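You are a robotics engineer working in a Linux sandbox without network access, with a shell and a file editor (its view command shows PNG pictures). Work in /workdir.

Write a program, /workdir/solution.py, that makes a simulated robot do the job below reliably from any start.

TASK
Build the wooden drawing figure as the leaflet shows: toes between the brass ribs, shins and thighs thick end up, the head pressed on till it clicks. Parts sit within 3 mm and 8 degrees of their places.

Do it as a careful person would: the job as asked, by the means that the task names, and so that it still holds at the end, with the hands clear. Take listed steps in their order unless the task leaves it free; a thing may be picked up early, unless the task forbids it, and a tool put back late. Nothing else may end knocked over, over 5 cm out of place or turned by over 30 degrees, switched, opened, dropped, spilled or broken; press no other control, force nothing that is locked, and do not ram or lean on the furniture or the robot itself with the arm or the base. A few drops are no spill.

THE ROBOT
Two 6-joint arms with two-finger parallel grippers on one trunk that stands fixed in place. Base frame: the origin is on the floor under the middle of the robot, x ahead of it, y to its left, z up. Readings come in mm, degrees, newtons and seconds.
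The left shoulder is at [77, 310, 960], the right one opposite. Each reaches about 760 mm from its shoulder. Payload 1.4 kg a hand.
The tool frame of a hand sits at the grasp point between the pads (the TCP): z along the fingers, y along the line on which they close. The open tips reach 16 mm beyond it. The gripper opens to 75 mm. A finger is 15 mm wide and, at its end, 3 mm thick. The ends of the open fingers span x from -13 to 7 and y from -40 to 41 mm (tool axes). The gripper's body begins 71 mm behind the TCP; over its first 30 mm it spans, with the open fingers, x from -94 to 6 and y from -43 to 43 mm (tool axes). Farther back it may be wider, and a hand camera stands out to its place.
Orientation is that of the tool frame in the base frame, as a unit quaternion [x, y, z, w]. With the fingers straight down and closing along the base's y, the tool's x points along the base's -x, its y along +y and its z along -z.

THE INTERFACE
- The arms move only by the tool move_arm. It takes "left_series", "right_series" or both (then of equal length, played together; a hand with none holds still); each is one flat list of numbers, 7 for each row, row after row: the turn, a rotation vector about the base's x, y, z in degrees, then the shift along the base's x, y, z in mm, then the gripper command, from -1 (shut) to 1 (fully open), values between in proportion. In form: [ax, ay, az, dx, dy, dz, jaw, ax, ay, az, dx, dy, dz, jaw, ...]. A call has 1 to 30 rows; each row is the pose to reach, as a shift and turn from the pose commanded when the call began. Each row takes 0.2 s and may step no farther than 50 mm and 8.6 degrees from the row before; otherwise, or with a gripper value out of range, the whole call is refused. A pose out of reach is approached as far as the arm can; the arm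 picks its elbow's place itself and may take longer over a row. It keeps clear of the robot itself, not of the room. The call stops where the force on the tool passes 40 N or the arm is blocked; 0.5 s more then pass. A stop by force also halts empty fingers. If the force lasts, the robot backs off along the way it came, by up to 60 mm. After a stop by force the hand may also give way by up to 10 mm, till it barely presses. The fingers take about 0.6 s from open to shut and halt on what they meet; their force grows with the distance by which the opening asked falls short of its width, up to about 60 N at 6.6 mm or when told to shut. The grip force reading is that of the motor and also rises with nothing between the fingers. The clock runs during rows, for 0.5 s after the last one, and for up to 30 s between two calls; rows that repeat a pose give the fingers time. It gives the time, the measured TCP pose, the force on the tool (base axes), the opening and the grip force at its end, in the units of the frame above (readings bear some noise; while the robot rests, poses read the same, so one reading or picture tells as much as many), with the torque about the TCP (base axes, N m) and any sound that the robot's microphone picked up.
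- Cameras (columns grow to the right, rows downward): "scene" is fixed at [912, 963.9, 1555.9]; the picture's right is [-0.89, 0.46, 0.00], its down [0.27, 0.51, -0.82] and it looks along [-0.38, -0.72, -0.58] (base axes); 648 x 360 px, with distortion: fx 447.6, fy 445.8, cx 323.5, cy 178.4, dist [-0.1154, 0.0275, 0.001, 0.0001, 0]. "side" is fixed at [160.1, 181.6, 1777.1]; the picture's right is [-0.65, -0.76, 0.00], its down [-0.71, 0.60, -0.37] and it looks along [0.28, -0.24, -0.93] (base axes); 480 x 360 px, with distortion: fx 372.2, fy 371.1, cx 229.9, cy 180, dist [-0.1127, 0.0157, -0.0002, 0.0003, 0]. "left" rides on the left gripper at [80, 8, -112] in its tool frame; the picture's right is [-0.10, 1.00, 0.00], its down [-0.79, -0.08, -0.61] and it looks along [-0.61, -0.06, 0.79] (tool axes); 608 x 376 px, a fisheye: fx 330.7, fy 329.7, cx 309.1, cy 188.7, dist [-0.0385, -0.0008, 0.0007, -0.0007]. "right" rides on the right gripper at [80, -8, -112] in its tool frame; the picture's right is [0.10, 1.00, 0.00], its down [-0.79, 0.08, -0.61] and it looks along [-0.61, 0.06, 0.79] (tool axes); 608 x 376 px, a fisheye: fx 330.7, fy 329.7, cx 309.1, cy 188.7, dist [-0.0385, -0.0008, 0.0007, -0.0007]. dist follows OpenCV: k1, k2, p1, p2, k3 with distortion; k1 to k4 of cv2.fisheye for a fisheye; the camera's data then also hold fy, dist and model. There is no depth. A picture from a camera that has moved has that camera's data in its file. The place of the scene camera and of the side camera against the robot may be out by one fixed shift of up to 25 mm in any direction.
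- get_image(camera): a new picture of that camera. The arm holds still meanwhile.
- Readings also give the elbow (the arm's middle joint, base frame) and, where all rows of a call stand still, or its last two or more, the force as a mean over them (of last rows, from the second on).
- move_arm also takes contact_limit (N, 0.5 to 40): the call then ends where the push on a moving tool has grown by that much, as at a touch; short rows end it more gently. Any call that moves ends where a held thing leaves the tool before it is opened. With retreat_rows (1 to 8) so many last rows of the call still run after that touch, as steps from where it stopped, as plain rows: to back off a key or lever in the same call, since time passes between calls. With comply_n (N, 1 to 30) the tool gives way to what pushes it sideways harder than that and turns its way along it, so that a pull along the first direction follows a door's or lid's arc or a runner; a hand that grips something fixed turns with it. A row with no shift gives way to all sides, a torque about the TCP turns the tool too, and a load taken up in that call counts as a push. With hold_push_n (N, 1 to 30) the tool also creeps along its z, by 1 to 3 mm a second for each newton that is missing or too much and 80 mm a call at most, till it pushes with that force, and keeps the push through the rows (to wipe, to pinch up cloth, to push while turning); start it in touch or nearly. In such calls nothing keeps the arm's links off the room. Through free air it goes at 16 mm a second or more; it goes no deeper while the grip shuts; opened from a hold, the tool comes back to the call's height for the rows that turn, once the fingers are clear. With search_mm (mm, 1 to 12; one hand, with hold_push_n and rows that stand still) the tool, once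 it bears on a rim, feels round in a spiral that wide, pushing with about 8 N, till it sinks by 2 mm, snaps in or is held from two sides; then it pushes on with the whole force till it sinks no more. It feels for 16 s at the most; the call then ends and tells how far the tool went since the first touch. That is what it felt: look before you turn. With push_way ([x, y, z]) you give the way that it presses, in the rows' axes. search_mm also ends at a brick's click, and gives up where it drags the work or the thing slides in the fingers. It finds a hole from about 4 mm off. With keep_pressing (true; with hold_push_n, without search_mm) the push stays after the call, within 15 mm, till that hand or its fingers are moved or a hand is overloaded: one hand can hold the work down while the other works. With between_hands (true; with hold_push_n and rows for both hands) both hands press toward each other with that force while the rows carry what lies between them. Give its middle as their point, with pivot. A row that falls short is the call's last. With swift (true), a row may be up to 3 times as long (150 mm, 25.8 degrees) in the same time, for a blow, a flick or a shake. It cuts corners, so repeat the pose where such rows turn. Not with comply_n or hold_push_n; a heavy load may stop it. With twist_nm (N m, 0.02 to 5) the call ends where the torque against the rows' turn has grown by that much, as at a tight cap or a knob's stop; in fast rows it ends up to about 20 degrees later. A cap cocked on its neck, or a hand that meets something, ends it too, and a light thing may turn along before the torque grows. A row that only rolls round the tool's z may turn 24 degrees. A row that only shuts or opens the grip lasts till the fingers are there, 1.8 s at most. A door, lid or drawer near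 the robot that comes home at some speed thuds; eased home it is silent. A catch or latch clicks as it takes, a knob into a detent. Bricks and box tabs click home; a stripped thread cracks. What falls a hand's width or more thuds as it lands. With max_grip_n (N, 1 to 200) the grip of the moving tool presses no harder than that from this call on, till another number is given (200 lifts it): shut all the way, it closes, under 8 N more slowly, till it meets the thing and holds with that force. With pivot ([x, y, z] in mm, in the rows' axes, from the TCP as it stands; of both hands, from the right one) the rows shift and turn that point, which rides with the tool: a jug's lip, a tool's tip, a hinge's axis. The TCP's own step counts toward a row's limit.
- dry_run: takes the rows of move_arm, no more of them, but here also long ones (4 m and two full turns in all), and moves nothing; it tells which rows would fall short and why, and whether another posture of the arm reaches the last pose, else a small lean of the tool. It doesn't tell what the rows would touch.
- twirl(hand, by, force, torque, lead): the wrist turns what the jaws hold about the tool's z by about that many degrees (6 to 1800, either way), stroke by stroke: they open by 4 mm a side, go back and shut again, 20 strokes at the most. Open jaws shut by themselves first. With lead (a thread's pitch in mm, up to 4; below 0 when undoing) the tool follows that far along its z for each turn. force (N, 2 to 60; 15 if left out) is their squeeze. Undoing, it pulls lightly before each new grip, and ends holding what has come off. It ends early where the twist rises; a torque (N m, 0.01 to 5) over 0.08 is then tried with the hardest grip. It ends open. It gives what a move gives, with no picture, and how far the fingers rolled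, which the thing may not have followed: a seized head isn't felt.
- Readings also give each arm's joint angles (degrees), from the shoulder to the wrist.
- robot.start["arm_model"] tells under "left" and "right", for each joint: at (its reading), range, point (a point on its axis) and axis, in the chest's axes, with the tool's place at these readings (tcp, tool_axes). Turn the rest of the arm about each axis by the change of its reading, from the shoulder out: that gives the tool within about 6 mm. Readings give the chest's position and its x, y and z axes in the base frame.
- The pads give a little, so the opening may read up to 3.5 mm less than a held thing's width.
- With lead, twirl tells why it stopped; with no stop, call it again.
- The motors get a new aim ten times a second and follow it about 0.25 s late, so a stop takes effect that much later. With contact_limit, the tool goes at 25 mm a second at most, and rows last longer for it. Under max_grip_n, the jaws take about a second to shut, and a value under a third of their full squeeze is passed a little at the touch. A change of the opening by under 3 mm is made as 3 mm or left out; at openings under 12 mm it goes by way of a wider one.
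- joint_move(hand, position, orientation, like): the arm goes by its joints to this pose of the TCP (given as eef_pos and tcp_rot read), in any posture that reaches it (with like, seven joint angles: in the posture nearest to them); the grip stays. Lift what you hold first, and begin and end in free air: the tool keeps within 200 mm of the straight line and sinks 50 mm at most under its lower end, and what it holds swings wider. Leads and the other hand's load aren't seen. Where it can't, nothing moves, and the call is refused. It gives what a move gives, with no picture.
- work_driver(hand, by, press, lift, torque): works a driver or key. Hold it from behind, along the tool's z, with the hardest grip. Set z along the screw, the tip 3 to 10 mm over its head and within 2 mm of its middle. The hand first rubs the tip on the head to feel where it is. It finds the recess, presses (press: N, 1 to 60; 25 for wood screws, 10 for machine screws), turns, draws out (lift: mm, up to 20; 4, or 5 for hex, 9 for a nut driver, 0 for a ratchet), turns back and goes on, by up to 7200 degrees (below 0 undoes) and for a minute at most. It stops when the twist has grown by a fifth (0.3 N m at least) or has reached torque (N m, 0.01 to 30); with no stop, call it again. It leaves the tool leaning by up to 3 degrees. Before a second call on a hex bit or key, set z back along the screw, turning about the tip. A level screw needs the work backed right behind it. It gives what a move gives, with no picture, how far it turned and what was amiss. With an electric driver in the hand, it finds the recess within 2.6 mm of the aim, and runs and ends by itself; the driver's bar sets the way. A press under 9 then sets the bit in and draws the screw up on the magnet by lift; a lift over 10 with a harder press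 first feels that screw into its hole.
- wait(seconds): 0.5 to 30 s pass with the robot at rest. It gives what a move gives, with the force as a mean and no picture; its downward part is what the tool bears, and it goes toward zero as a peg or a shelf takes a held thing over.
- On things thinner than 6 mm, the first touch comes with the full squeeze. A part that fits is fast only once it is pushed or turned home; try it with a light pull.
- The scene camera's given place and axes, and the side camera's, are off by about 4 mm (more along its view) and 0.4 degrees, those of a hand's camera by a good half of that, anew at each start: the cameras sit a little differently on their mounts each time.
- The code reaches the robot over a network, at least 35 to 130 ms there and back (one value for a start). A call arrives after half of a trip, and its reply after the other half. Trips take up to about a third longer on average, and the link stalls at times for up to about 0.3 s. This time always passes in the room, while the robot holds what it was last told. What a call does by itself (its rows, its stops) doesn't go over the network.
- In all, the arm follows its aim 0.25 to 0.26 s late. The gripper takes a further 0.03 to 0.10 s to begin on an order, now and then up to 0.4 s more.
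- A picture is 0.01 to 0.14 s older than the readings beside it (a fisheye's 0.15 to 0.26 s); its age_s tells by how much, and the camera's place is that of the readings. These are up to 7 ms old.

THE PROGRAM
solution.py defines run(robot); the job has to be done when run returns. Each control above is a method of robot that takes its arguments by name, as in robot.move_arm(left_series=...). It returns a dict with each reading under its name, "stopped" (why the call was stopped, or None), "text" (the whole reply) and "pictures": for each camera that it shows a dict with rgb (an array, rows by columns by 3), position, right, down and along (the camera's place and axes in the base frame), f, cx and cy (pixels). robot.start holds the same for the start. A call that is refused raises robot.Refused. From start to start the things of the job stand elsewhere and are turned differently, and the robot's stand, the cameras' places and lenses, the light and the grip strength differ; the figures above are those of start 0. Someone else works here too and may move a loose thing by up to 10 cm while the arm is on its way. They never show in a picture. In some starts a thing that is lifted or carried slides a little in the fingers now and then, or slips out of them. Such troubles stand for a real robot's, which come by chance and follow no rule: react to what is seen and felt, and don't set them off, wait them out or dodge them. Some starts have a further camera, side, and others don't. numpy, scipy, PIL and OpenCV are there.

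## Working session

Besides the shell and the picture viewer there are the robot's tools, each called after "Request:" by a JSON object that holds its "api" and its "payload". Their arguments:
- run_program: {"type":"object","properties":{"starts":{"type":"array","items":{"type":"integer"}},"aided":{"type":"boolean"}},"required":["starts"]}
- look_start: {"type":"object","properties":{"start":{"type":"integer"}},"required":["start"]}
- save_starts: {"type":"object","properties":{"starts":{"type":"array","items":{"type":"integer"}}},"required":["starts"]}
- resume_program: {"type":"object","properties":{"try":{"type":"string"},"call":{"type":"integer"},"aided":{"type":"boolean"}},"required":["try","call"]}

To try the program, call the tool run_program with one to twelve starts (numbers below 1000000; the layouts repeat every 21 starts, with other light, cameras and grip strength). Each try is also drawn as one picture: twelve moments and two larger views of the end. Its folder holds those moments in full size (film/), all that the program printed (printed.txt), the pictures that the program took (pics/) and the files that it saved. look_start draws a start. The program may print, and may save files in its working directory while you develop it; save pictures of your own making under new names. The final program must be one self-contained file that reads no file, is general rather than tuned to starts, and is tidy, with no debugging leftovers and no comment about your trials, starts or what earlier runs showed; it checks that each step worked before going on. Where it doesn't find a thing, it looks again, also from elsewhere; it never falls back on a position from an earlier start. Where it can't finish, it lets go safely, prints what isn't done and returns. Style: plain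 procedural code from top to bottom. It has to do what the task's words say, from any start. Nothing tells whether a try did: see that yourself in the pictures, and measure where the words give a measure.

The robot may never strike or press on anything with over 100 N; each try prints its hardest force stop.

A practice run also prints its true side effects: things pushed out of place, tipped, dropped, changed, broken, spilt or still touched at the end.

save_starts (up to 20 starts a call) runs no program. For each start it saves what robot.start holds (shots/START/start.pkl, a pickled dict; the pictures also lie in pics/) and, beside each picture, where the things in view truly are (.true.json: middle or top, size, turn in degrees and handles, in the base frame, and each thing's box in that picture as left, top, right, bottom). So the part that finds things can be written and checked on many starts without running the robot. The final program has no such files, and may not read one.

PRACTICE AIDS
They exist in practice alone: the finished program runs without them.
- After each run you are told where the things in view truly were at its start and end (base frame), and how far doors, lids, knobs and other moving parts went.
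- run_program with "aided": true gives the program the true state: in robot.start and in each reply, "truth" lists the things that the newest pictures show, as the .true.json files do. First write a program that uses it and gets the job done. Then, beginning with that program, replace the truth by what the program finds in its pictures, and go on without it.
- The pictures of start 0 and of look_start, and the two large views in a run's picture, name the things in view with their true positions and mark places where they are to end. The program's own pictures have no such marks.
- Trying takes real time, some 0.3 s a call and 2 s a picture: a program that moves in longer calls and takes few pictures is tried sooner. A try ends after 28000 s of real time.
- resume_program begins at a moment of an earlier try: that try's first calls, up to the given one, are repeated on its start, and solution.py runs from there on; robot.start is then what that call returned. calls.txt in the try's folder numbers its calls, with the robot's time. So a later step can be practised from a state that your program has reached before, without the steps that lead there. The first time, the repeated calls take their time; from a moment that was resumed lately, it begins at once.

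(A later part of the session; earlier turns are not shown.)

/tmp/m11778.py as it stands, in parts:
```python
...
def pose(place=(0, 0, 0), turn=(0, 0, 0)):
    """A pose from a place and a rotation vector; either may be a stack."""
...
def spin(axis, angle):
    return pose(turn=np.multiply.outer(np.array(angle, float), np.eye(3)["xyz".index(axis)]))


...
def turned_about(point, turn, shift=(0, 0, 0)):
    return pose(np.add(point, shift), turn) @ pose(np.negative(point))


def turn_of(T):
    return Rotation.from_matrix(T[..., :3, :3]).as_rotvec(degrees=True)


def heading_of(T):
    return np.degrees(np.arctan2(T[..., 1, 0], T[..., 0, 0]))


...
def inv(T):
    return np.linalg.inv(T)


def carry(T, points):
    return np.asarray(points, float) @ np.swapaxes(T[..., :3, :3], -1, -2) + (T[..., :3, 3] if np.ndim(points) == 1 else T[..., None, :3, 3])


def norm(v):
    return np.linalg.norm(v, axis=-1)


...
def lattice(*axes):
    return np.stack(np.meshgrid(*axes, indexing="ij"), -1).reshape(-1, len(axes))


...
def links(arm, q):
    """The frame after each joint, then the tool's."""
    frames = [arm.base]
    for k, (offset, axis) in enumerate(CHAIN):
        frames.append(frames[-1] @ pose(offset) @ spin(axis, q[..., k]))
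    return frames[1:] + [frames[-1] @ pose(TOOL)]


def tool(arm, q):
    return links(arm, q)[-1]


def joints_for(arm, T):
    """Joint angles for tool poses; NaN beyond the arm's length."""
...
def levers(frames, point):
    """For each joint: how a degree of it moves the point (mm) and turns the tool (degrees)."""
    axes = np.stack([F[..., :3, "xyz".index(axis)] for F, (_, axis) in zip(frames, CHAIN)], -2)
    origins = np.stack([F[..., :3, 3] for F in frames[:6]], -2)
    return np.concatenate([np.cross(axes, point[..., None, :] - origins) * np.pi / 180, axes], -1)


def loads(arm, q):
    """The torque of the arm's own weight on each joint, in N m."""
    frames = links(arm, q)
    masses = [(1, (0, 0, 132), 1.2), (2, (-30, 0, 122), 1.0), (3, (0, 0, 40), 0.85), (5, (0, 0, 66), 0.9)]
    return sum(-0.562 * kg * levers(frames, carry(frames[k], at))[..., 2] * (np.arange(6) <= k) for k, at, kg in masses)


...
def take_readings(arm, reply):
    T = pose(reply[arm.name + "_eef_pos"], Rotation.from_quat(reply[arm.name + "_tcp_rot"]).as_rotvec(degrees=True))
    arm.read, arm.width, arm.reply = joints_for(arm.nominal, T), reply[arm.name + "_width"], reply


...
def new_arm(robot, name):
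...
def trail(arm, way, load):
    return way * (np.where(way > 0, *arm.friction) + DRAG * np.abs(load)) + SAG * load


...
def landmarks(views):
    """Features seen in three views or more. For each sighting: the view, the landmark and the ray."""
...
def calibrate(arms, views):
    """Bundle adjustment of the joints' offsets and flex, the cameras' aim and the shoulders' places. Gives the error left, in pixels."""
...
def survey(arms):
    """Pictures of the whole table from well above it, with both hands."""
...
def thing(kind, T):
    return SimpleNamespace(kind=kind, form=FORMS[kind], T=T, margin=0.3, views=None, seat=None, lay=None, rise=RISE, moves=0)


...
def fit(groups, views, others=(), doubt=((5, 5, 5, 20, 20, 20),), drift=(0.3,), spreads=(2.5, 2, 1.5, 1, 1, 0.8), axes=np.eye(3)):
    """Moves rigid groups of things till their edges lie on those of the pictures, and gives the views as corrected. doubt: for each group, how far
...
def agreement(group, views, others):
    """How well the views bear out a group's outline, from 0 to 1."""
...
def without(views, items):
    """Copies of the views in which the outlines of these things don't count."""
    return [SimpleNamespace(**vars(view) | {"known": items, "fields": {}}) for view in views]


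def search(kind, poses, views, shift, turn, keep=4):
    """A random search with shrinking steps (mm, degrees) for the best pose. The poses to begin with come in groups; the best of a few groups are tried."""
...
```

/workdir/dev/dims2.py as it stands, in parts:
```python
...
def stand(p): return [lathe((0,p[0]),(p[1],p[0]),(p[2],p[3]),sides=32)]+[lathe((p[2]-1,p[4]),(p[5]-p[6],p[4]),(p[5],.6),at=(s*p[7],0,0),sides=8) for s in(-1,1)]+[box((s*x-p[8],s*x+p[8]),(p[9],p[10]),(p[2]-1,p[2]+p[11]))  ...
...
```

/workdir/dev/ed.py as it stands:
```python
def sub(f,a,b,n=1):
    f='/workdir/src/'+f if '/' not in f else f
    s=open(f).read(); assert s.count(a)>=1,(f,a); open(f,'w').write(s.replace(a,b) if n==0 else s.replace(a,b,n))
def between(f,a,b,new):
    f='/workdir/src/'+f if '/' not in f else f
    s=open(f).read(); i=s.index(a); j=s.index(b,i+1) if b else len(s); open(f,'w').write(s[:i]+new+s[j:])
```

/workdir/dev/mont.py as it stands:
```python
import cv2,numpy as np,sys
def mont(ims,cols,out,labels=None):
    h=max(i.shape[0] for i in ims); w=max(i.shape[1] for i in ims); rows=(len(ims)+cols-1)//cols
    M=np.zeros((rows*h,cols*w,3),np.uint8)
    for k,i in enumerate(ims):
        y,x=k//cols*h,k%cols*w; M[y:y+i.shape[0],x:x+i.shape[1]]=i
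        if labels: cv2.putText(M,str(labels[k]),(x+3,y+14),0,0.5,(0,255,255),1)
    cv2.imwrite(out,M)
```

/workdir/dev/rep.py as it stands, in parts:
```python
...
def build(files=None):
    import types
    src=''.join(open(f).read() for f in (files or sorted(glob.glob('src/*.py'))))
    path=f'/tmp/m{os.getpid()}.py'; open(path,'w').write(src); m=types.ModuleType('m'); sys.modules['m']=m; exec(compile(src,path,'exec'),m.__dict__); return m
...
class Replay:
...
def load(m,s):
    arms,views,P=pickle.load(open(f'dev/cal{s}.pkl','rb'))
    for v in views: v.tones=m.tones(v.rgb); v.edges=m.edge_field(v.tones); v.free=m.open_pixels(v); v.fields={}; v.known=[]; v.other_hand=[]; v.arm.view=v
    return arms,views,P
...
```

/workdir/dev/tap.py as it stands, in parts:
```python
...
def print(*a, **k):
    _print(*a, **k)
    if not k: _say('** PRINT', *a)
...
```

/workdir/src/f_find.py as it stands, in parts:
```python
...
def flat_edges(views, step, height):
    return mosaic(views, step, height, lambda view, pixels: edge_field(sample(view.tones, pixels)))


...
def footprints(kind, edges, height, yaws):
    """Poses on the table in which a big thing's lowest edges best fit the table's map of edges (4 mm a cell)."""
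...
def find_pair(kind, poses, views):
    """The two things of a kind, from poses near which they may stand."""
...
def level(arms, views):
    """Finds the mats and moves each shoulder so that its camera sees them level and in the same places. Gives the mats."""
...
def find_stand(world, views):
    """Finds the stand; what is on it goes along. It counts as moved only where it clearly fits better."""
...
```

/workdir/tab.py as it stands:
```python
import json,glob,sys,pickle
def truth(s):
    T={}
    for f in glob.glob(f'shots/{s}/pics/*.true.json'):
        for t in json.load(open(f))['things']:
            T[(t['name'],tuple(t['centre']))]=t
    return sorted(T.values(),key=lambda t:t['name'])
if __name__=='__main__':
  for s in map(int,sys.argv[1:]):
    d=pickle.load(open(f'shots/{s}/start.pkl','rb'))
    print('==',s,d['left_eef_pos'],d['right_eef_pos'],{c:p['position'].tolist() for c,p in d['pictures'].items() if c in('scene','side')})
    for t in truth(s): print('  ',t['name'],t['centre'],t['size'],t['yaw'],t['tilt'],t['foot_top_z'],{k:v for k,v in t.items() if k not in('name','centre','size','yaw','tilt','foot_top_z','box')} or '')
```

View /tmp/v.png

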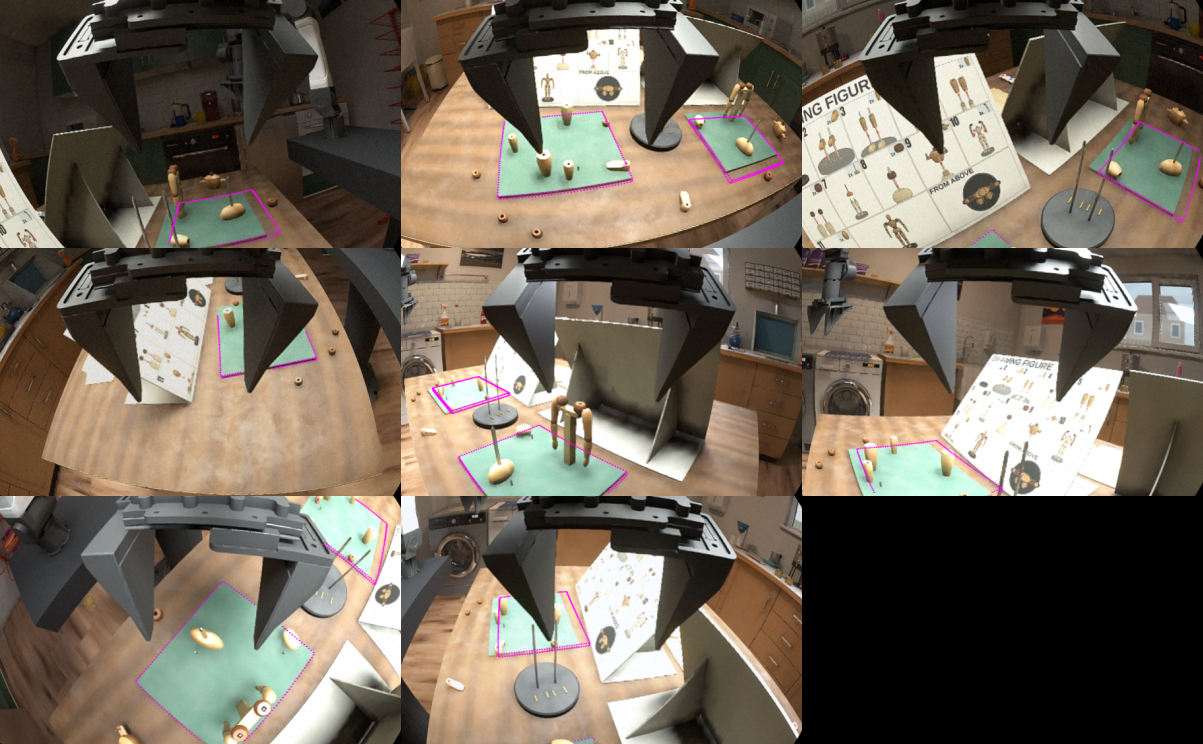

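```bash
cd /workdir; cat > dev/j2.py <<'E'
from rep import *
m=build(); OUT=[]
for run in sorted(glob.glob('runs/029*')+glob.glob('runs/030*')):
    L=pickle.load(open(run+'/log.pkl','rb'))
    for side in ('left','right'):
        arm=m.new_arm(type('r',(),{'start':L[0][2]})(),side); cmd=m.tool(arm.nominal,arm.read)
        for i,(n,k,r) in enumerate(L):
            if isinstance(r,str): continue
            if n=='joint_move' and k['hand']==side: cmd=m.pose(k['position'],m.Rotation.from_quat(k['orientation']).as_rotvec(degrees=True)); m.take_readings(arm,r)
            if n=='move_arm' and side+'_series' in k:
                rows=np.reshape(k[side+'_series'],(-1,7)); P=m.pose(cmd[:3,3]+rows[:,3:6],rows[:,:3])@m.pose((0,0,0),m.turn_of(cmd)); q0=m.joints_for(arm.nominal,cmd); cmd=P[-1]; before=arm.read
                m.take_readings(arm,r); Q=m.joints_for(arm.nominal,P)
                if r['stopped'] or 'short by' in r['text']: break
                if 4<=len(rows)<=12 and m.norm(rows[-1,3:6])<45 and m.norm(rows[-1,:3])<5 and np.abs(rows[:,:6]).max()>0:
                    OUT.append(dict(run=run[5:],side=side,i=i,n=len(rows),last=Q[-3]-Q[-4],Q=Q-q0,dread=arm.read-before,lead=Q[-1]-arm.read,lead0=q0-before,q=arm.read,load=m.loads(arm,arm.read),dt=r['clock']-[x for x in L[:i] if isinstance(x[2],dict) and 'clock' in x[2]][-1][2]['clock']))
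pickle.dump(OUT,open('/tmp/j2.pkl','wb'))
A={k:np.array([o[k] for o in OUT]) for k in OUT[0] if k!='Q'}
for run in np.unique(A['run']):
    for side in('left','right'):
        s=(A['run']==run)&(A['side']==side); line=f'{run} {side[0]} {s.sum():4d} '
        if s.sum()<20: continue
        for j in (1,2,3):
            for sg in (1,-1):
                t=s&(A['last'][:,j]*sg>0.05)&(A['dread'][:,j]*sg>0.1); x=A['lead'][t,j]*sg
                line+=' | %5.2f %5.2f %5.2f'%tuple(np.percentile(x,[3,50,97])) if t.sum()>5 else ' |'+' '*18
        print(line)
E
python3 dev/j2.py; cat > dev/c2.py <<'E'
from rep import *
m=build()
def report(name,V):
    seen,mark,rays=m.landmarks(V); side=np.array([v.arm.side for v in V])[seen]
    both=(np.bincount(mark,side>0)>0)&(np.bincount(mark,side<0)>0)
    print(name,'tracks',mark.max()+1,'shared',both.sum(),'left only',(np.bincount(mark,side<0)==0).sum(),flush=True)
for a in sys.argv[1:]:
    if 'start' in a:
        R=Replay(a); arms=[m.new_arm(R,n) for n in('left','right')]; report(a,m.survey(arms))
    else: report(a,load(m,int(a))[1])
E
python3 dev/c2.py 030_start11 030_start15 030_start16 030_start5 030_start7 029_start0 029_start2 & python3 dev/c2.py 1 3 4 6 8 9 10 12 13 18 19 20; wait
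```

```text
029_start2 l   69  |  0.70  1.03  1.31 |  0.69  1.15  1.49 | -0.39  0.47  1.21 |  0.55  0.86  2.34 |                   |  0.06  0.70  1.36
029_start2 r  145  |  0.46  0.82  1.24 |  1.15  1.20  1.50 |  0.11  0.66  1.30 |  0.01  0.19  0.87 | -0.07  0.17  1.29 |  0.00  0.86  1.51
029_start5 l  115  |  0.52  0.81  1.12 |                   | -0.28  0.39  1.08 |  0.26  0.56  1.09 |                   | -0.14  0.60  1.53
029_start5 r   55  |  0.47  0.77  1.00 |                   |  0.21  0.56  0.91 |                   |                   |  0.34  0.70  1.40
029_start7 l  199  |  0.58  0.94  1.52 |  0.64  1.00  1.40 | -0.89  0.06  0.79 |  0.43  0.63  1.00 | -0.13  0.22  0.84 | -0.47  0.32  1.34
029_start7 r  132  |  0.51  0.84  1.18 |                   |  0.06  0.43  1.29 |  0.27  0.69  1.02 |  0.34  0.54  0.85 | -0.01  0.70  1.68
030_start11 r   56  |  0.50  0.76  0.93 |  1.27  1.41  2.04 | -0.14  0.23  0.92 | -0.23  0.44  0.85 | -0.21  0.29  0.96 | -0.05  0.38  1.08
030_start15 r  118  |  0.65  1.01  1.55 |  0.72  1.21  1.76 | -1.01  0.40  1.60 | -0.81  0.67  1.95 | -1.06  0.42  1.79 | -0.49  0.77  2.24
030_start16 r  110  |  0.48  0.89  1.18 |  0.94  1.07  1.32 | -0.57  0.34  1.06 |  0.26  0.80  1.26 |  0.16  0.78  1.43 | -0.08  0.69  1.40
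030_start5 r   24  |                   |                   | -1.02  0.03  0.71 |                   |                   | -0.66  0.22  0.80
030_start7 r  149  |  0.43  0.73  0.95 |  0.96  1.26  1.70 |  0.24  0.48  0.75 |  0.22  0.62  0.89 | -0.09  0.49  1.10 |  0.26  0.68  1.01
1 tracks 692 shared 41 left only 433
030_start11 tracks 657 shared 0 left only 385
3 tracks 905 shared 44 left only 531
030_start15 tracks 921 shared 161 left only 431
4 tracks 776 shared 144 left only 378
030_start16 tracks 773 shared 37 left only 414
6 tracks 867 shared 134 left only 485
030_start5 tracks 866 shared 115 left only 350
8 tracks 942 shared 160 left only 400
030_start7 tracks 788 shared 97 left only 400
9 tracks 849 shared 200 left only 353
029_start0 tracks 848 shared 49 left only 501
10 tracks 794 shared 67 left only 380
029_start2 tracks 951 shared 133 left only 552
12 tracks 859 shared 177 left only 384
13 tracks 809 shared 8 left only 403
18 tracks 662 shared 11 left only 378
19 tracks 855 shared 54 left only 438
20 tracks 887 shared 123 left only 441
```

```bash
cd /workdir; cat > dev/j3.py <<'E'
from rep import *
O=pickle.load(open('/tmp/j2.pkl','rb'))
S=[o for o in O if o['run'].startswith('029') and o['last'][2]>0.05 and o['last'][3]<-0.05 and o['dread'][2]>.1]
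X=np.array([[o['lead'][2],-o['lead'][3],o['lead'][1]*np.sign(o['last'][1]),o['last'][2],o['n'],o['dt']-0.2*o['n'],o['lead0'][2],o['q'][1],o['q'][2],o['load'][2],o['Q'][-1][2]] for o in S])
print(len(S)); print('lead3 lead4 lead2 last n dt lead0 q2 q3 load3 total'); print(np.corrcoef(X.T)[:3])
for o in [o for o in O if o['run']=='029_start7' and o['side']=='left' and 330<o['i']<480 and o['last'][2]>0.05]:
    print(o['i'],o['n'],'last',o['last'][1:4],'tot',o['Q'][-1][1:4],'lead',o['lead'][1:4],'q',o['q'][1:4].round(),'dt %.2f'%(o['dt']-0.2*o['n']))
E
python3 dev/j3.py | sed 's/  */ /g'
```

```text
323
lead3 lead4 lead2 last n dt lead0 q2 q3 load3 total
[[ 1. 0.8 -0.11 0.15 0.16 0.04 0.44 -0.25 0.27 -0.04 0.16]
 [ 0.8 1. -0.11 0.21 0.1 0.03 0.28 -0.22 0.19 0.04 0.16]
 [-0.11 -0.11 1. -0.05 0.15 -0.19 -0.11 0.22 -0.14 -0.01 -0.04]]
331 6 last [ 0.12 0.23 -0.29] tot [ 0.35 0.68 -0.88] lead [ 1.13 0.33 -0.93] q [ 27. 100. -9.] dt 0.60
332 5 last [ 0.23 0.26 -0.64] tot [ 0.46 0.52 -1.17] lead [ 0.94 0.85 -1.6 ] q [ 27. 100. -10.] dt 0.60
333 6 last [ 0.14 0.39 -0.69] tot [ 0.4 0.97 -1.35] lead [ 0.91 0.93 -1.48] q [ 28. 101. -11.] dt 0.60
334 6 last [ 0.18 0.32 -0.6 ] tot [ 0.53 0.68 -1.29] lead [ 1.06 0.71 -1.21] q [ 28. 102. -13.] dt 0.60
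346 11 last [ 0.39 0.32 -0.66] tot [ 2.8 4. -6.83] lead [ 3.94 0.73 -0.91] q [32. 95. -5.] dt 0.60
370 6 last [ 0.21 0.17 -0.17] tot [ 0.63 0.94 -0.5 ] lead [0.9 0.11 0.07] q [ 41. 119. -31.] dt 0.60
385 6 last [-0.04 0.75 -0.71] tot [-1.2 -1.64 1.59] lead [-0.79 0.67 -0.63] q [50. 51. 37.] dt 0.90
386 8 last [ 0.09 0.25 -0.18] tot [ 2.25 1.3 -0.94] lead [ 1.04 -0.41 0.01] q [51. 54. 35.] dt 0.60
388 9 last [-0.04 0.75 -0.71] tot [-2.25 -1.37 1.43] lead [-1.73 1.27 -1.11] q [51. 51. 38.] dt 0.60
389 5 last [-0.23 0.95 -0.69] tot [-0.48 1.32 -1.32] lead [-1.39 0.83 -0.88] q [50. 52. 36.] dt 0.60
390 7 last [ 0.08 0.28 -0.2 ] tot [ 2.72 0.99 -0.82] lead [ 0.97 -0.07 0.18] q [51. 54. 34.] dt 0.60
391 9 last [-0.04 0.75 -0.71] tot [-2.27 -2.28 2.17] lead [-0.67 -0.7 -0.01] q [50. 53. 36.] dt 0.60
393 5 last [ 0.14 0.14 -0.16] tot [ 0.28 1.41 -0.9 ] lead [ 1.29 -0.58 0.19] q [51. 54. 35.] dt 0.60
394 5 last [ 0. 0.58 -0.64] tot [ 0. 1.4 -1.43] lead [ 1.27 -0.38 0.02] q [51. 55. 34.] dt 0.60
395 6 last [-0. 0.39 -0.43] tot [-0. 1.2 -1.32] lead [ 1.25 -0.29 -0.06] q [51. 56. 32.] dt 0.60
405 6 last [-0.18 1.62 -1.95] tot [-3.13 5.18 -5.98] lead [-0.96 0.44 -1.16] q [50. 61. 28.] dt 0.90
407 10 last [ 0.39 0.29 -0.64] tot [ 2.45 2.5 -4.74] lead [ 1.38 -0.33 -0. ] q [54. 69. 16.] dt 0.60
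408 10 last [ 0.42 0.23 -0.65] tot [ 2.68 2.06 -4.77] lead [ 1.44 -0.44 0.19] q [56. 71. 11.] dt 0.60
409 10 last [ 0.5 0.07 -0.55] tot [ 3.31 0.91 -4.13] lead [ 1.4 -0.57 0.53] q [60. 72. 6.] dt 0.60
446 10 last [ 0.49 0.06 -0.55] tot [ 6.28 0.19 -4.48] lead [ 0.57 0.33 -0.56] q [ 39. 114. -16.] dt 0.70
447 4 last [ 0.28 0.69 -1.34] tot [ 0.17 0.53 -1.12] lead [ 0.56 0.61 -0.48] q [ 39. 114. -17.] dt 0.60
448 5 last [ 0.3 0.19 -0.34] tot [ 0.62 0.14 -0.69] lead [ 0.89 0.41 -0.44] q [ 39. 115. -18.] dt 0.60
464 7 last [ 0.03 0.62 -0.66] tot [ 2.72 -4.54 5. ] lead [ 1.19 -0.55 -0.23] q [40. 68. 32.] dt 0.90
465 5 last [ 0.1 0.14 -0.45] tot [ 0.19 0.33 -0.9 ] lead [ 0.91 -0.19 -0.88] q [40. 68. 32.] dt 0.60
466 4 last [-0.51 1.03 -1.7 ] tot [-2.14 1.1 -1.24] lead [-1.11 0.28 -0.88] q [40. 69. 31.] dt 0.60
467 6 last [ 0.03 0.53 -0.52] tot [ 2.24 1.6 -1.44] lead [ 0.86 0.54 -0.48] q [40. 70. 29.] dt 0.60
468 6 last [-0. 0.43 -0.35] tot [ 0. 1.31 -1.05] lead [ 0.6 0.71 -0.5 ] q [41. 71. 28.] dt 0.60
```

```bash
cd /workdir; cat > dev/j4.py <<'E'
from rep import *
m=build(); O=pickle.load(open('/tmp/j2.pkl','rb'))
from types import SimpleNamespace as NS
arm=NS(base=np.eye(4),friction=np.array([m.FRICTION]*2))
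S=[o for o in O if o['run'].startswith('029') and (np.abs(o['last'][1:4])>0.04).all() and (o['dread'][1:4]*np.sign(o['last'][1:4])>.1).all()]
R=[]
for o in S:
    way=np.sign(o['last']); r=m.trail(arm,way,o['load'])-o['lead']; r[[0,4,5]]=0
    L=m.levers(m.links(arm,o['q']),m.tool(arm,o['q'])[:3,3]); d=r@L; h=np.radians(o['q'][0]); o['e']=np.array([d[0]*np.cos(h)+d[1]*np.sin(h),d[2],r[1:4].sum()]); o['r']=r[1:4]; R.append(o['e'])
R=np.array(R); print(len(R),'radial z pitch: mean',R.mean(0),'sd',R.std(0)); print(np.corrcoef(R.T))
J=np.array([o['r'] for o in S]); print('joint sd',J.std(0)); print(np.corrcoef(J.T))
for o in [o for o in S if o['run']=='029_start5' and o['side']=='right' or o['run']=='029_start7' and o['side']=='left' and 330<o['i']<480]: print(o['i'],o['n'],np.sign(o['last'][1:4]).astype(int),o['r'],o['e'],o['q'][1:4].round())
E
python3 dev/j4.py | sed 's/  */ /g'
```

```text
313 radial z pitch: mean [-0.08 0.41 -0.09] sd [1.18 2.63 0.4 ]
[[ 1. 0.53 -0.7 ]
 [ 0.53 1. -0.71]
 [-0.7 -0.71 1. ]]
joint sd [0.27 0.43 0.49]
[[ 1. -0.36 0.25]
 [-0.36 1. -0.75]
 [ 0.25 -0.75 1. ]]
103 5 [ 1 -1 -1] [-0.15 -0.06 -0.14] [ 1.47 1.7 -0.34] [ 39. 123. -26.]
106 5 [ 1 -1 -1] [-0.11 -0.14 -0.1 ] [ 1.82 1.73 -0.36] [ 39. 123. -25.]
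107 5 [ 1 1 -1] [-0.13 0.32 -0.38] [-0.54 0.39 -0.19] [ 40. 123. -26.]
108 5 [ 1 -1 -1] [-0.03 -0.38 -0.3 ] [ 3.93 2.62 -0.7 ] [ 41. 123. -27.]
122 7 [ 1 1 -1] [-0.08 -0.01 -0.08] [ 0.4 0.85 -0.18] [ 13. 113. 13.]
123 5 [ 1 1 -1] [ 0.04 0.15 -0.16] [-0.25 -0.87 0.03] [ 13. 114. 12.]
124 4 [ 1 1 -1] [-0.02 0.13 -0.1 ] [-0.31 -0.43 0.01] [ 13. 114. 12.]
125 6 [ 1 1 -1] [-0.15 0.04 0.14] [-0.59 0.52 0.03] [ 14. 115. 10.]
126 6 [ 1 1 -1] [-0.11 0.11 -0.1 ] [-0.15 0.34 -0.1 ] [ 14. 116. 8.]
136 4 [-1 1 -1] [ 0.1 -0.25 0.32] [0.19 0.15 0.16] [ 14. 117. 7.]
137 10 [ 1 1 -1] [-0.18 0.21 -0.44] [ 0.57 1.08 -0.41] [ 17. 121. -1.]
138 10 [ 1 1 -1] [-0.09 0.17 -0.29] [ 0.13 0.38 -0.21] [ 21. 124. -7.]
178 6 [ 1 1 -1] [-0.08 0.38 -0.46] [-0.24 -0.78 -0.16] [ 17. 107. 17.]
179 5 [ 1 1 -1] [-0.22 0.37 -0.43] [-0.19 0.27 -0.29] [ 17. 107. 17.]
180 5 [ 1 1 -1] [-0.08 0.16 -0.02] [-0.71 -0.35 0.07] [ 18. 108. 16.]
181 6 [ 1 1 -1] [ 0.07 -0.14 0.29] [-0.38 -0.28 0.23] [ 18. 109. 15.]
182 6 [ 1 1 -1] [ 0.26 -0.44 0.66] [-0.27 -0.61 0.48] [ 19. 109. 13.]
192 4 [ 1 -1 1] [-0.32 0.53 -0.18] [-1.86 -0.4 0.03] [ 20. 107. 17.]
193 10 [ 1 1 -1] [-0.01 0.17 -0.01] [-0.93 -0.86 0.15] [ 24. 110. 11.]
194 10 [ 1 1 -1] [-0.04 -0.08 0.64] [-1.75 -0.43 0.52] [ 27. 112. 5.]
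219 10 [ 1 -1 -1] [-0.13 -0.13 0.09] [ 0.99 1.79 -0.18] [ 51. 100. -28.]
236 7 [ 1 1 -1] [ 0.04 -0.11 0.48] [-0.88 -0.83 0.4 ] [ 9. 123. -5.]
237 5 [ 1 1 -1] [-0.14 0.09 -0.08] [-0.18 0.59 -0.12] [ 9. 123. -6.]
238 5 [ 1 1 -1] [ 0.11 0. -0.03] [-0. -0.74 0.08] [ 10. 124. -7.]
239 5 [ 1 1 -1] [-0.02 -0.28 0.22] [ 0.81 1.38 -0.08] [ 10. 124. -8.]
240 6 [ 1 1 -1] [-0.63 -0.15 -0.04] [ 1.35 5.73 -0.82] [ 11. 125. -10.]
252 7 [ 1 1 -1] [-0.03 0.22 -0.42] [-0.01 0. -0.22] [ 13. 129. -18.]
253 9 [ 1 1 -1] [ 0.14 -0.14 0.17] [ 0.1 -0.7 0.18] [ 18. 131. -24.]
254 10 [ 1 1 -1] [-0. -0.11 -0.06] [ 0.88 0.81 -0.17] [ 23. 133. -32.]
255 10 [ 1 1 -1] [-0.05 -0.05 -0.18] [ 0.98 1.16 -0.29] [ 29. 134. -39.]
256 10 [ 1 -1 -1] [ 0.01 -0.13 -0.19] [ 1.36 1.03 -0.3 ] [ 36. 134. -46.]
331 6 [ 1 1 -1] [-0.38 0.25 0.15] [-1.4 1.25 0.02] [ 27. 100. -9.]
333 6 [ 1 1 -1] [-0.16 -0.35 0.7 ] [-0.18 1.8 0.18] [ 28. 101. -11.]
334 6 [ 1 1 -1] [-0.31 -0.13 0.43] [-0.37 2.43 -0.01] [ 28. 102. -13.]
346 11 [ 1 1 -1] [-3.18 -0.15 0.13] [ 2.64 31.27 -3.19] [32. 95. -5.]
368 4 [ 1 -1 1] [0.05 0.1 0.62] [-2.6 -2.36 0.77] [ 42. 119. -31.]
370 6 [ 1 1 -1] [-0.17 0.47 -0.85] [-0.13 1.11 -0.55] [ 41. 119. -31.]
371 5 [ 1 -1 -1] [ 0.01 -0.07 -0.53] [ 1.94 1.52 -0.59] [ 42. 119. -31.]
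386 8 [ 1 1 -1] [-0.2 0.99 -0.79] [-0.64 -2.78 0. ] [51. 54. 35.]
389 5 [-1 1 -1] [ 0.03 -0.25 0.1 ] [ 0.45 1.16 -0.12] [50. 52. 36.]
390 7 [ 1 1 -1] [-0.13 0.65 -0.96] [ 0.98 -0.89 -0.44] [51. 54. 34.]
393 5 [ 1 1 -1] [-0.44 1.16 -0.97] [-0.53 -1.05 -0.25] [51. 54. 35.]
405 6 [-1 1 -1] [-0.4 0.14 0.38] [-1.44 2.32 0.12] [50. 61. 28.]
407 10 [ 1 1 -1] [-0.54 0.91 -0.78] [-0.73 1.32 -0.41] [54. 69. 16.]
408 10 [ 1 1 -1] [-0.6 1.02 -0.97] [-0.56 1.74 -0.55] [56. 71. 11.]
409 10 [ 1 1 -1] [-0.55 1.15 -1.31] [-0.3 1.36 -0.71] [60. 72. 6.]
446 10 [ 1 1 -1] [ 0.16 0.25 -0.22] [-1.46 -2.1 0.19] [ 39. 114. -16.]
447 4 [ 1 1 -1] [ 0.18 -0.03 -0.3 ] [ 0.64 -0.62 -0.14] [ 39. 114. -17.]
448 5 [ 1 1 -1] [-0.15 0.17 -0.34] [ 0.55 1.18 -0.33] [ 39. 115. -18.]
466 4 [-1 1 -1] [-0.18 0.3 0.1 ] [-1.49 -0.43 0.22] [40. 69. 31.]
```

```bash
cd /workdir; ls -d runs/*/ | wc -l; for s in $(seq 0 20); do ls -d runs/*_start$s | while read d; do [ -f $d/log.pkl ] && [ $(ls $d/pics | wc -l) -gt 55 ] && echo -n "$(basename $d) "; done; echo; done | cut -c1-150; du -sh runs; df -h /workdir | tail -n 1
```

```text
70
006_start0 007_start0 008_start0 009_start0 012_start0 029_start0 
012_start1 
012_start2 016_start2 021_start2 029_start2 
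012_start3 016_start3 018_start3 021_start3 
012_start4 
006_start5 007_start5 012_start5 016_start5 021_start5 023_start5 029_start5 030_start5 
012_start6 016_start6 021_start6 
012_start7 029_start7 030_start7 
008_start8 009_start8 012_start8 
006_start9 007_start9 012_start9 
012_start10 
030_start11 
008_start12 009_start12 013_start12 014_start12 
013_start13 

030_start15 
030_start16 

013_start18 
013_start19 
013_start20 
2.8G	runs
/dev/vda        252G  5.6G   76G   7% /ls: cannot access 'runs/*_start17': No such file or directory
```

```bash
cd /workdir; cat > dev/c3.py <<'E'
from rep import *
m=build()
for run in sys.argv[1:]:
    R=Replay(run); s=int(run.split('start')[1]); arms=[m.new_arm(R,n) for n in('left','right')]; V=m.survey(arms); err=m.calibrate(arms,V)
    for a in arms: a.robot=None; a.reply=None
    for v in V:
        for k in('tones','edges','free','marks','rays'): delattr(v,k)
    pickle.dump((arms,V,None),open(f'dev/cal{s}.pkl','wb'))
E
ls dev/cal*.pkl | tr '\n' ' '; export OMP_NUM_THREADS=1 OPENBLAS_NUM_THREADS=1; python3 dev/c3.py 030_start11 030_start15 & python3 dev/c3.py 030_start16; wait
python3 - <<'E'
import sys; sys.path.insert(0,'dev')
from ed import *
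between('f_find.py','def level','def find_leaflets','''def level(arms, views):
    """Finds the mats and moves each shoulder so that its camera sees them level and in the same places. Gives the mats."""
    height = max(np.arange(660, 830, 5), key=lambda z: (flat_edges(views, 10, z) ** 2).sum())
    mats = find_pair("mat", footprints("mat", flat_edges(views, 4, height), height - 8, np.arange(0, 180, 3))[:15], views)
    around = pose(lattice(np.arange(-40, 41, 8), np.arange(-32, 33, 8), np.arange(-16, 17, 8)))
    for first in (True, False):
        mats = [thing("mat", pose((*mat.T[:2, 3], mats[0].T[2, 3])) @ spin("z", heading_of(mat.T))) for mat in mats]
        for arm in arms:
            own = [view for view in views if view.arm is arm]
            seen = [thing("mat", search("mat", around @ mat.T, without(own, []), 3, (0.4, 0.4, 1)) if first else mat.T) for mat in mats]
            fit([[mat] for mat in seen] if first else [seen], own, doubt=(10, 10, 10, 1, 1, 1), spreads=(4, 3, 2, 1.5, 1, 1))
            here, there = [np.vstack([carry(mat.T, mat.form.corners) for mat in pair]) for pair in (seen, mats)]
            turn = Rotation.align_vectors(there - there.mean(0), here - here.mean(0))[0].as_rotvec(degrees=True)
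            change = turned_about(here.mean(0), turn, there.mean(0) - here.mean(0))
            arm.base = change @ arm.base
            for view in own:
                view.T, view.hand = change @ view.T, change @ view.hand
        fit([[mat] for mat in mats], views, doubt=(10, 10, 0.1, 0.01, 0.01, 1), spreads=(6, 4, 3, 2, 1.5, 1, 1))
    return mats


''')
E
cat > dev/c4.py <<'E'
from rep import *
from types import SimpleNamespace as NS
m=build(); old=build(sorted(glob.glob('/tmp/src_v4/*.py')))
def judge(m,arms,V,mats):
    w=NS(table=mats[0].T[2,3],stand=m.thing('stand',np.eye(4)),built=[],loose=[]); S=[]
    for a in arms:
        w.stand=m.thing('stand',np.eye(4)); m.find_stand(w,[v for v in V if v.arm is a]); S.append(w.stand.T)
    return '%s %.1f table %.0f stand %.1f agree %s'%((S[0]-S[1])[:3,3].round(1),m.heading_of(S[0]@m.inv(S[1])),w.table,(S[0][2,3]+S[1][2,3])/2-w.table,[round(100*m.agreement([x],[v for v in V if v.arm is a],[])) for a in arms for x in mats])
for s in map(int,sys.argv[1:]):
    line=f'{s}'
    for mod,kick in ((old,0),(m,0),(m,1)):
        arms,V,_=load(m,s); d=np.random.default_rng(s)
        if kick:
            for a in arms:
                K=m.turned_about(a.base[:3,3],d.normal(0,(.4,.4,1.0)),d.normal(0,5,3)); a.base=K@a.base
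                for v in V:
                    if v.arm is a: v.T,v.hand=K@v.T,K@v.hand
        t=time.time(); mats=mod.level(arms,V); line+=' | '+judge(m,arms,V,mats)
    print(' '.join(line.split()).replace('[ ','[').replace(' ]',']'),'t%.0f'%(time.time()-t),flush=True)
E
cat > dev/all.sh <<'E'
export OMP_NUM_THREADS=1 OPENBLAS_NUM_THREADS=1
python3 $1 0 1 2 3 4 5 6 7 ${2:+11 15} > /tmp/c1.txt 2>&1 & python3 $1 8 9 10 12 13 18 19 20 ${2:+16} > /tmp/c2.txt 2>&1; wait; cat /tmp/c1.txt /tmp/c2.txt
E
sh dev/all.sh dev/c4.py more
```

```text
dev/cal0.pkl dev/cal1.pkl dev/cal10.pkl dev/cal12.pkl dev/cal13.pkl dev/cal18.pkl dev/cal19.pkl dev/cal2.pkl dev/cal20.pkl dev/cal3.pkl dev/cal4.pkl dev/cal5.pkl dev/cal6.pkl dev/cal7.pkl dev/cal8.pkl dev/cal9.pkl 0 | [-0.1 -0.5 -1.2] 0.1 table 718 stand 0.3 agree [71, 58, 54, 62] | [0. -1.1 -1.6] 0.6 table 718 stand 0.2 agree [71, 58, 54, 62] | [0. -1. -1.5] 0.1 table 719 stand 0.2 agree [71, 58, 54, 62] t6
1 | [0.4 -0.7 -0.6] 3.9 table 721 stand 0.7 agree [72, 61, 60, 67] | [0.3 -0.9 -0.5] 3.8 table 722 stand 0.6 agree [72, 61, 60, 67] | [0.4 -0.9 -0.5] 4.2 table 722 stand 0.6 agree [72, 61, 60, 67] t6
2 | [0.4 -0.7 -1.5] 1.6 table 725 stand 0.4 agree [70, 52, 61, 65] | [0.3 -0.9 -1.3] 1.7 table 725 stand 0.3 agree [70, 52, 61, 65] | [0.3 -1. -1.3] 1.9 table 726 stand 0.3 agree [70, 52, 61, 65] t6
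3 | [0. -0. -0.] 0.6 table 726 stand 0.8 agree [73, 50, 61, 64] | [-0.1 -0.4 0.1] -0.1 table 726 stand 0.7 agree [73, 50, 60, 64] | [-0.1 -0.5 0.1] 0.6 table 723 stand 0.8 agree [50, 73, 64, 60] t6
4 | [-0.2 0.3 -0.4] -0.1 table 724 stand 1.1 agree [57, 71, 68, 58] | [-0.3 0.2 -0.1] -0.1 table 724 stand 1.1 agree [57, 71, 68, 58] | [-0.2 0.1 -0.2] -0.1 table 728 stand 1.0 agree [71, 57, 58, 68] t6
5 | [0.1 0.4 0.5] 0.0 table 726 stand 1.1 agree [71, 59, 62, 66] | [0.1 0. 0.5] 0.1 table 726 stand 1.0 agree [71, 59, 62, 66] | [0.1 0. 0.5] 0.0 table 726 stand 1.0 agree [71, 59, 62, 66] t6
6 | [0.1 0.5 -0.5] 0.4 table 722 stand 0.9 agree [73, 53, 60, 68] | [0.1 -0.2 -0.6] 0.4 table 722 stand 0.8 agree [73, 53, 60, 68] | [0.1 -0.2 -0.6] 0.4 table 719 stand 0.8 agree [73, 53, 60, 68] t7
7 | [0. 0.1 -1.] -0.0 table 720 stand 0.5 agree [73, 62, 58, 66] | [0. -0.4 -0.9] 0.0 table 720 stand 0.3 agree [73, 61, 58, 67] | [0. -0.4 -0.9] 0.0 table 715 stand 0.4 agree [61, 73, 67, 58] t7
11 | [27.2 0.6 3.] 2.1 table 717 stand -0.2 agree [38, 66, 60, 32] | [0.4 -0.9 -0.5] 1.4 table 717 stand 0.5 agree [61, 68, 68, 55] | [0.4 -0.9 -0.5] 1.5 table 717 stand 0.5 agree [61, 68, 68, 55] t6
15 | [-0.1 -0.2 -0.5] 1.7 table 720 stand 0.5 agree [74, 55, 61, 66] | [-0. -0.8 -0.7] 2.1 table 720 stand 0.4 agree [74, 55, 60, 66] | [-0. -0.8 -0.7] 2.0 table 719 stand 0.4 agree [74, 55, 60, 66] t7
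8 | [0.1 0.9 -0.2] 1.4 table 720 stand 0.9 agree [68, 55, 63, 68] | [0.1 0.4 -0.4] 1.4 table 720 stand 0.9 agree [69, 55, 63, 68] | [0.1 0.4 -0.4] 1.4 table 720 stand 0.9 agree [69, 55, 63, 68] t6
9 | [-55.8 -0.3 -1.1] -1.2 table 721 stand 0.6 agree [68, 57, 60, 67] | [-55.7 -0.7 -1.4] -1.2 table 721 stand 0.5 agree [68, 57, 60, 68] | [-55.7 0.2 -1.4] -1.2 table 723 stand 0.5 agree [68, 57, 60, 68] t6
10 | [0.1 0.3 0.1] -0.1 table 720 stand 0.6 agree [72, 55, 62, 64] | [0.2 -0.5 -0.1] -0.1 table 720 stand 0.5 agree [72, 55, 61, 64] | [0.2 -0.5 -0.2] -0.1 table 719 stand 0.5 agree [72, 55, 61, 64] t6
12 | [0.3 0.3 -0.2] 0.2 table 718 stand 1.0 agree [71, 57, 59, 67] | [0.4 -0.2 -0.3] 0.3 table 718 stand 0.9 agree [72, 57, 59, 67] | [0.4 -0.2 -0.3] 0.3 table 715 stand 0.9 agree [72, 57, 59, 67] t6
13 | [-0. 0.6 0.3] -0.2 table 729 stand 0.5 agree [68, 59, 59, 64] | [-0.2 -0.4 0.5] -0.1 table 729 stand 0.2 agree [69, 59, 58, 64] | [-0.2 -0.4 0.5] -0.1 table 734 stand 0.3 agree [59, 69, 64, 58] t6
18 | [-1.4 -4.3 5.2] -1.5 table 718 stand -1.4 agree [76, 59, 56, 48] | [-0.9 -4.2 3.8] -1.6 table 718 stand -1.1 agree [76, 60, 54, 48] | [-0.8 -4.2 3.8] -1.3 table 723 stand -1.1 agree [76, 60, 54, 48] t6
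19 | [0.6 0.6 -1.] -2.9 table 722 stand 0.7 agree [69, 58, 55, 63] | [0.5 -0.1 -1.] -3.0 table 722 stand 0.5 agree [70, 57, 55, 63] | [0.5 -0.1 -1.] -2.9 table 720 stand 0.5 agree [70, 57, 55, 63] t7
20 | [0.3 0. 0.2] 0.6 table 720 stand 0.8 agree [72, 59, 57, 66] | [0.4 -0.3 -0.2] -0.3 table 720 stand 0.6 agree [72, 59, 57, 66] | [0.5 -0.2 -0.2] -0.3 table 711 stand 0.6 agree [72, 59, 57, 66] t7
16 | [0. 0.4 -1.2] 1.6 table 719 stand 0.5 agree [71, 57, 60, 65] | [0.1 -0.2 -1.2] 1.7 table 719 stand 0.4 agree [71, 56, 60, 65] | [0.1 -0.1 -1.2] 1.6 table 716 stand 0.4 agree [71, 56, 60, 65] t6
```

```bash
cd /workdir; ls; ls src dev; wc -l src/*.py; cat dev/mk.sh; cat dev/x2.py
```

```text
__pycache__
cases
dev
pics
runs
shots
solution.py
src
start0
tab.py
tab2.py
trace.txt
dev:
acc.py
all.sh
ba.py
ba2.py
ba3.py
base.py
bench.py
c1.py
c2.py
c3.py
c4.py
cal.py
cal0.pkl
cal1.pkl
cal10.pkl
cal11.pkl
cal12.pkl
cal13.pkl
cal15.pkl
cal16.pkl
cal18.pkl
cal19.pkl
cal2.pkl
cal20.pkl
cal3.pkl
cal4.pkl
cal5.pkl
cal6.pkl
cal7.pkl
cal8.pkl
cal9.pkl
cam.py
cam2.py
det0.pkl
det1.pkl
det1.py
det10.pkl
det12.pkl
det13.pkl
det18.pkl
det19.pkl
det2.pkl
det2.py
det20.pkl
det3.pkl
det4.pkl
det5.pkl
det6.pkl
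det7.pkl
det8.pkl
det9.pkl
dev
dims.py
dims2.py
dims3.py
ed.py
expl.py
extract.py
fing.py
fing2.py
fing3.py
fing4.py
free0.pkl
free5.pkl
free9.pkl
geo.py
geo0.pkl
geo12.pkl
geo2.py
geo2b.py
geo3.py
geo8.pkl
geob0.pkl
geob12.pkl
geob8.pkl
hold1.py
j1.py
j2.py
j3.py
j4.py
kin.py
lm0.pkl
lm13.pkl
lm5.pkl
marks0.pkl
marks1.pkl
marks10.pkl
marks12.pkl
marks13.pkl
marks18.pkl
marks19.pkl
marks2.pkl
marks20.pkl
marks3.pkl
marks4.pkl
marks5.pkl
marks6.pkl
marks7.pkl
marks8.pkl
marks9.pkl
mem.py
mk.sh
mont.py
pick_survey.py
plan1.py
plan2.py
plan3.py
rep.py
runs
servo.py
servo2.py
t1.py
t2.py
t3.py
t4.py
t_cap.py
t_dither.py
t_servo.py
t_servo2.py
tap.py
tr.sh
tr0.pkl
tr5.pkl
tr9.pkl
vs.py
x1.py
x2.py

src:
a_geom.py
b_arm.py
c_survey.py
d_parts.py
e_fit.py
f_find.py
g_plan.py
h_look.py
i_work.py
  245 src/a_geom.py
  161 src/b_arm.py
  168 src/c_survey.py
   99 src/d_parts.py
  152 src/e_fit.py
  192 src/f_find.py
  278 src/g_plan.py
  165 src/h_look.py
  337 src/i_work.py
 1797 total
cd /workdir; cat src/*.py dev/tap.py $1 > solution.py; python3 -m py_compile solution.py

STRAIGHT = True
def draw_off(arm, item):
    hand = hand_pose(arm)
    straight = levelled(item.T, carry(item.T, 7 * UP)) @ inv(item.T) @ hand if STRAIGHT else hand
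    m0 = glide(arm, raised(straight, 1.5), pace=3)
    m = glide(arm, raised(straight, 10), pace=3)
    e = turn_of(hand_pose(arm) @ inv(straight)); f = np.array(arm.reply[arm.name + "_force"])
    m2 = glide(arm, hand, pace=3)
    _say('RESULT', STRAIGHT, 'pitch %.0f' % _pitch(hand), 'width %.1f' % arm.width, m0, m, e, f, m2)
    return False
def _run(robot):
    global STRAIGHT
    world = first_look(robot); later = foreseen(world, STEPS[8])
    for n in range(12):
        item = [i for i in world.loose if i.kind == "arm"][n // 2 % 2]
        STRAIGHT = n % 2 == 0
        try:
            if STRAIGHT:
                world.setbacks = 0; examine(world, item)
                world.setbacks = (n // 4) * 4
                w2 = changed(world, loose=[i for i in world.loose if i.kind in ("arm", "head")]) if False else world
                plans = [p for s in STEPS[8] if (p := plan_move(w2, item, s, 0, changed(later, setbacks=world.setbacks)))]
                plan = min(plans, key=lambda p: p.cost) if plans else plan_move(world, item, None, 0)
                world.setbacks = 0
            else:
                old = item.T; examine(world, item); plan.start = pose(item.T[:3, 3] - old[:3, 3]) @ plan.start
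            take(world, plan)
        except Mishap as t:
            _say(t)
            for a in world.arms: withdraw(a)
    for a in world.arms: park(world, a)
```

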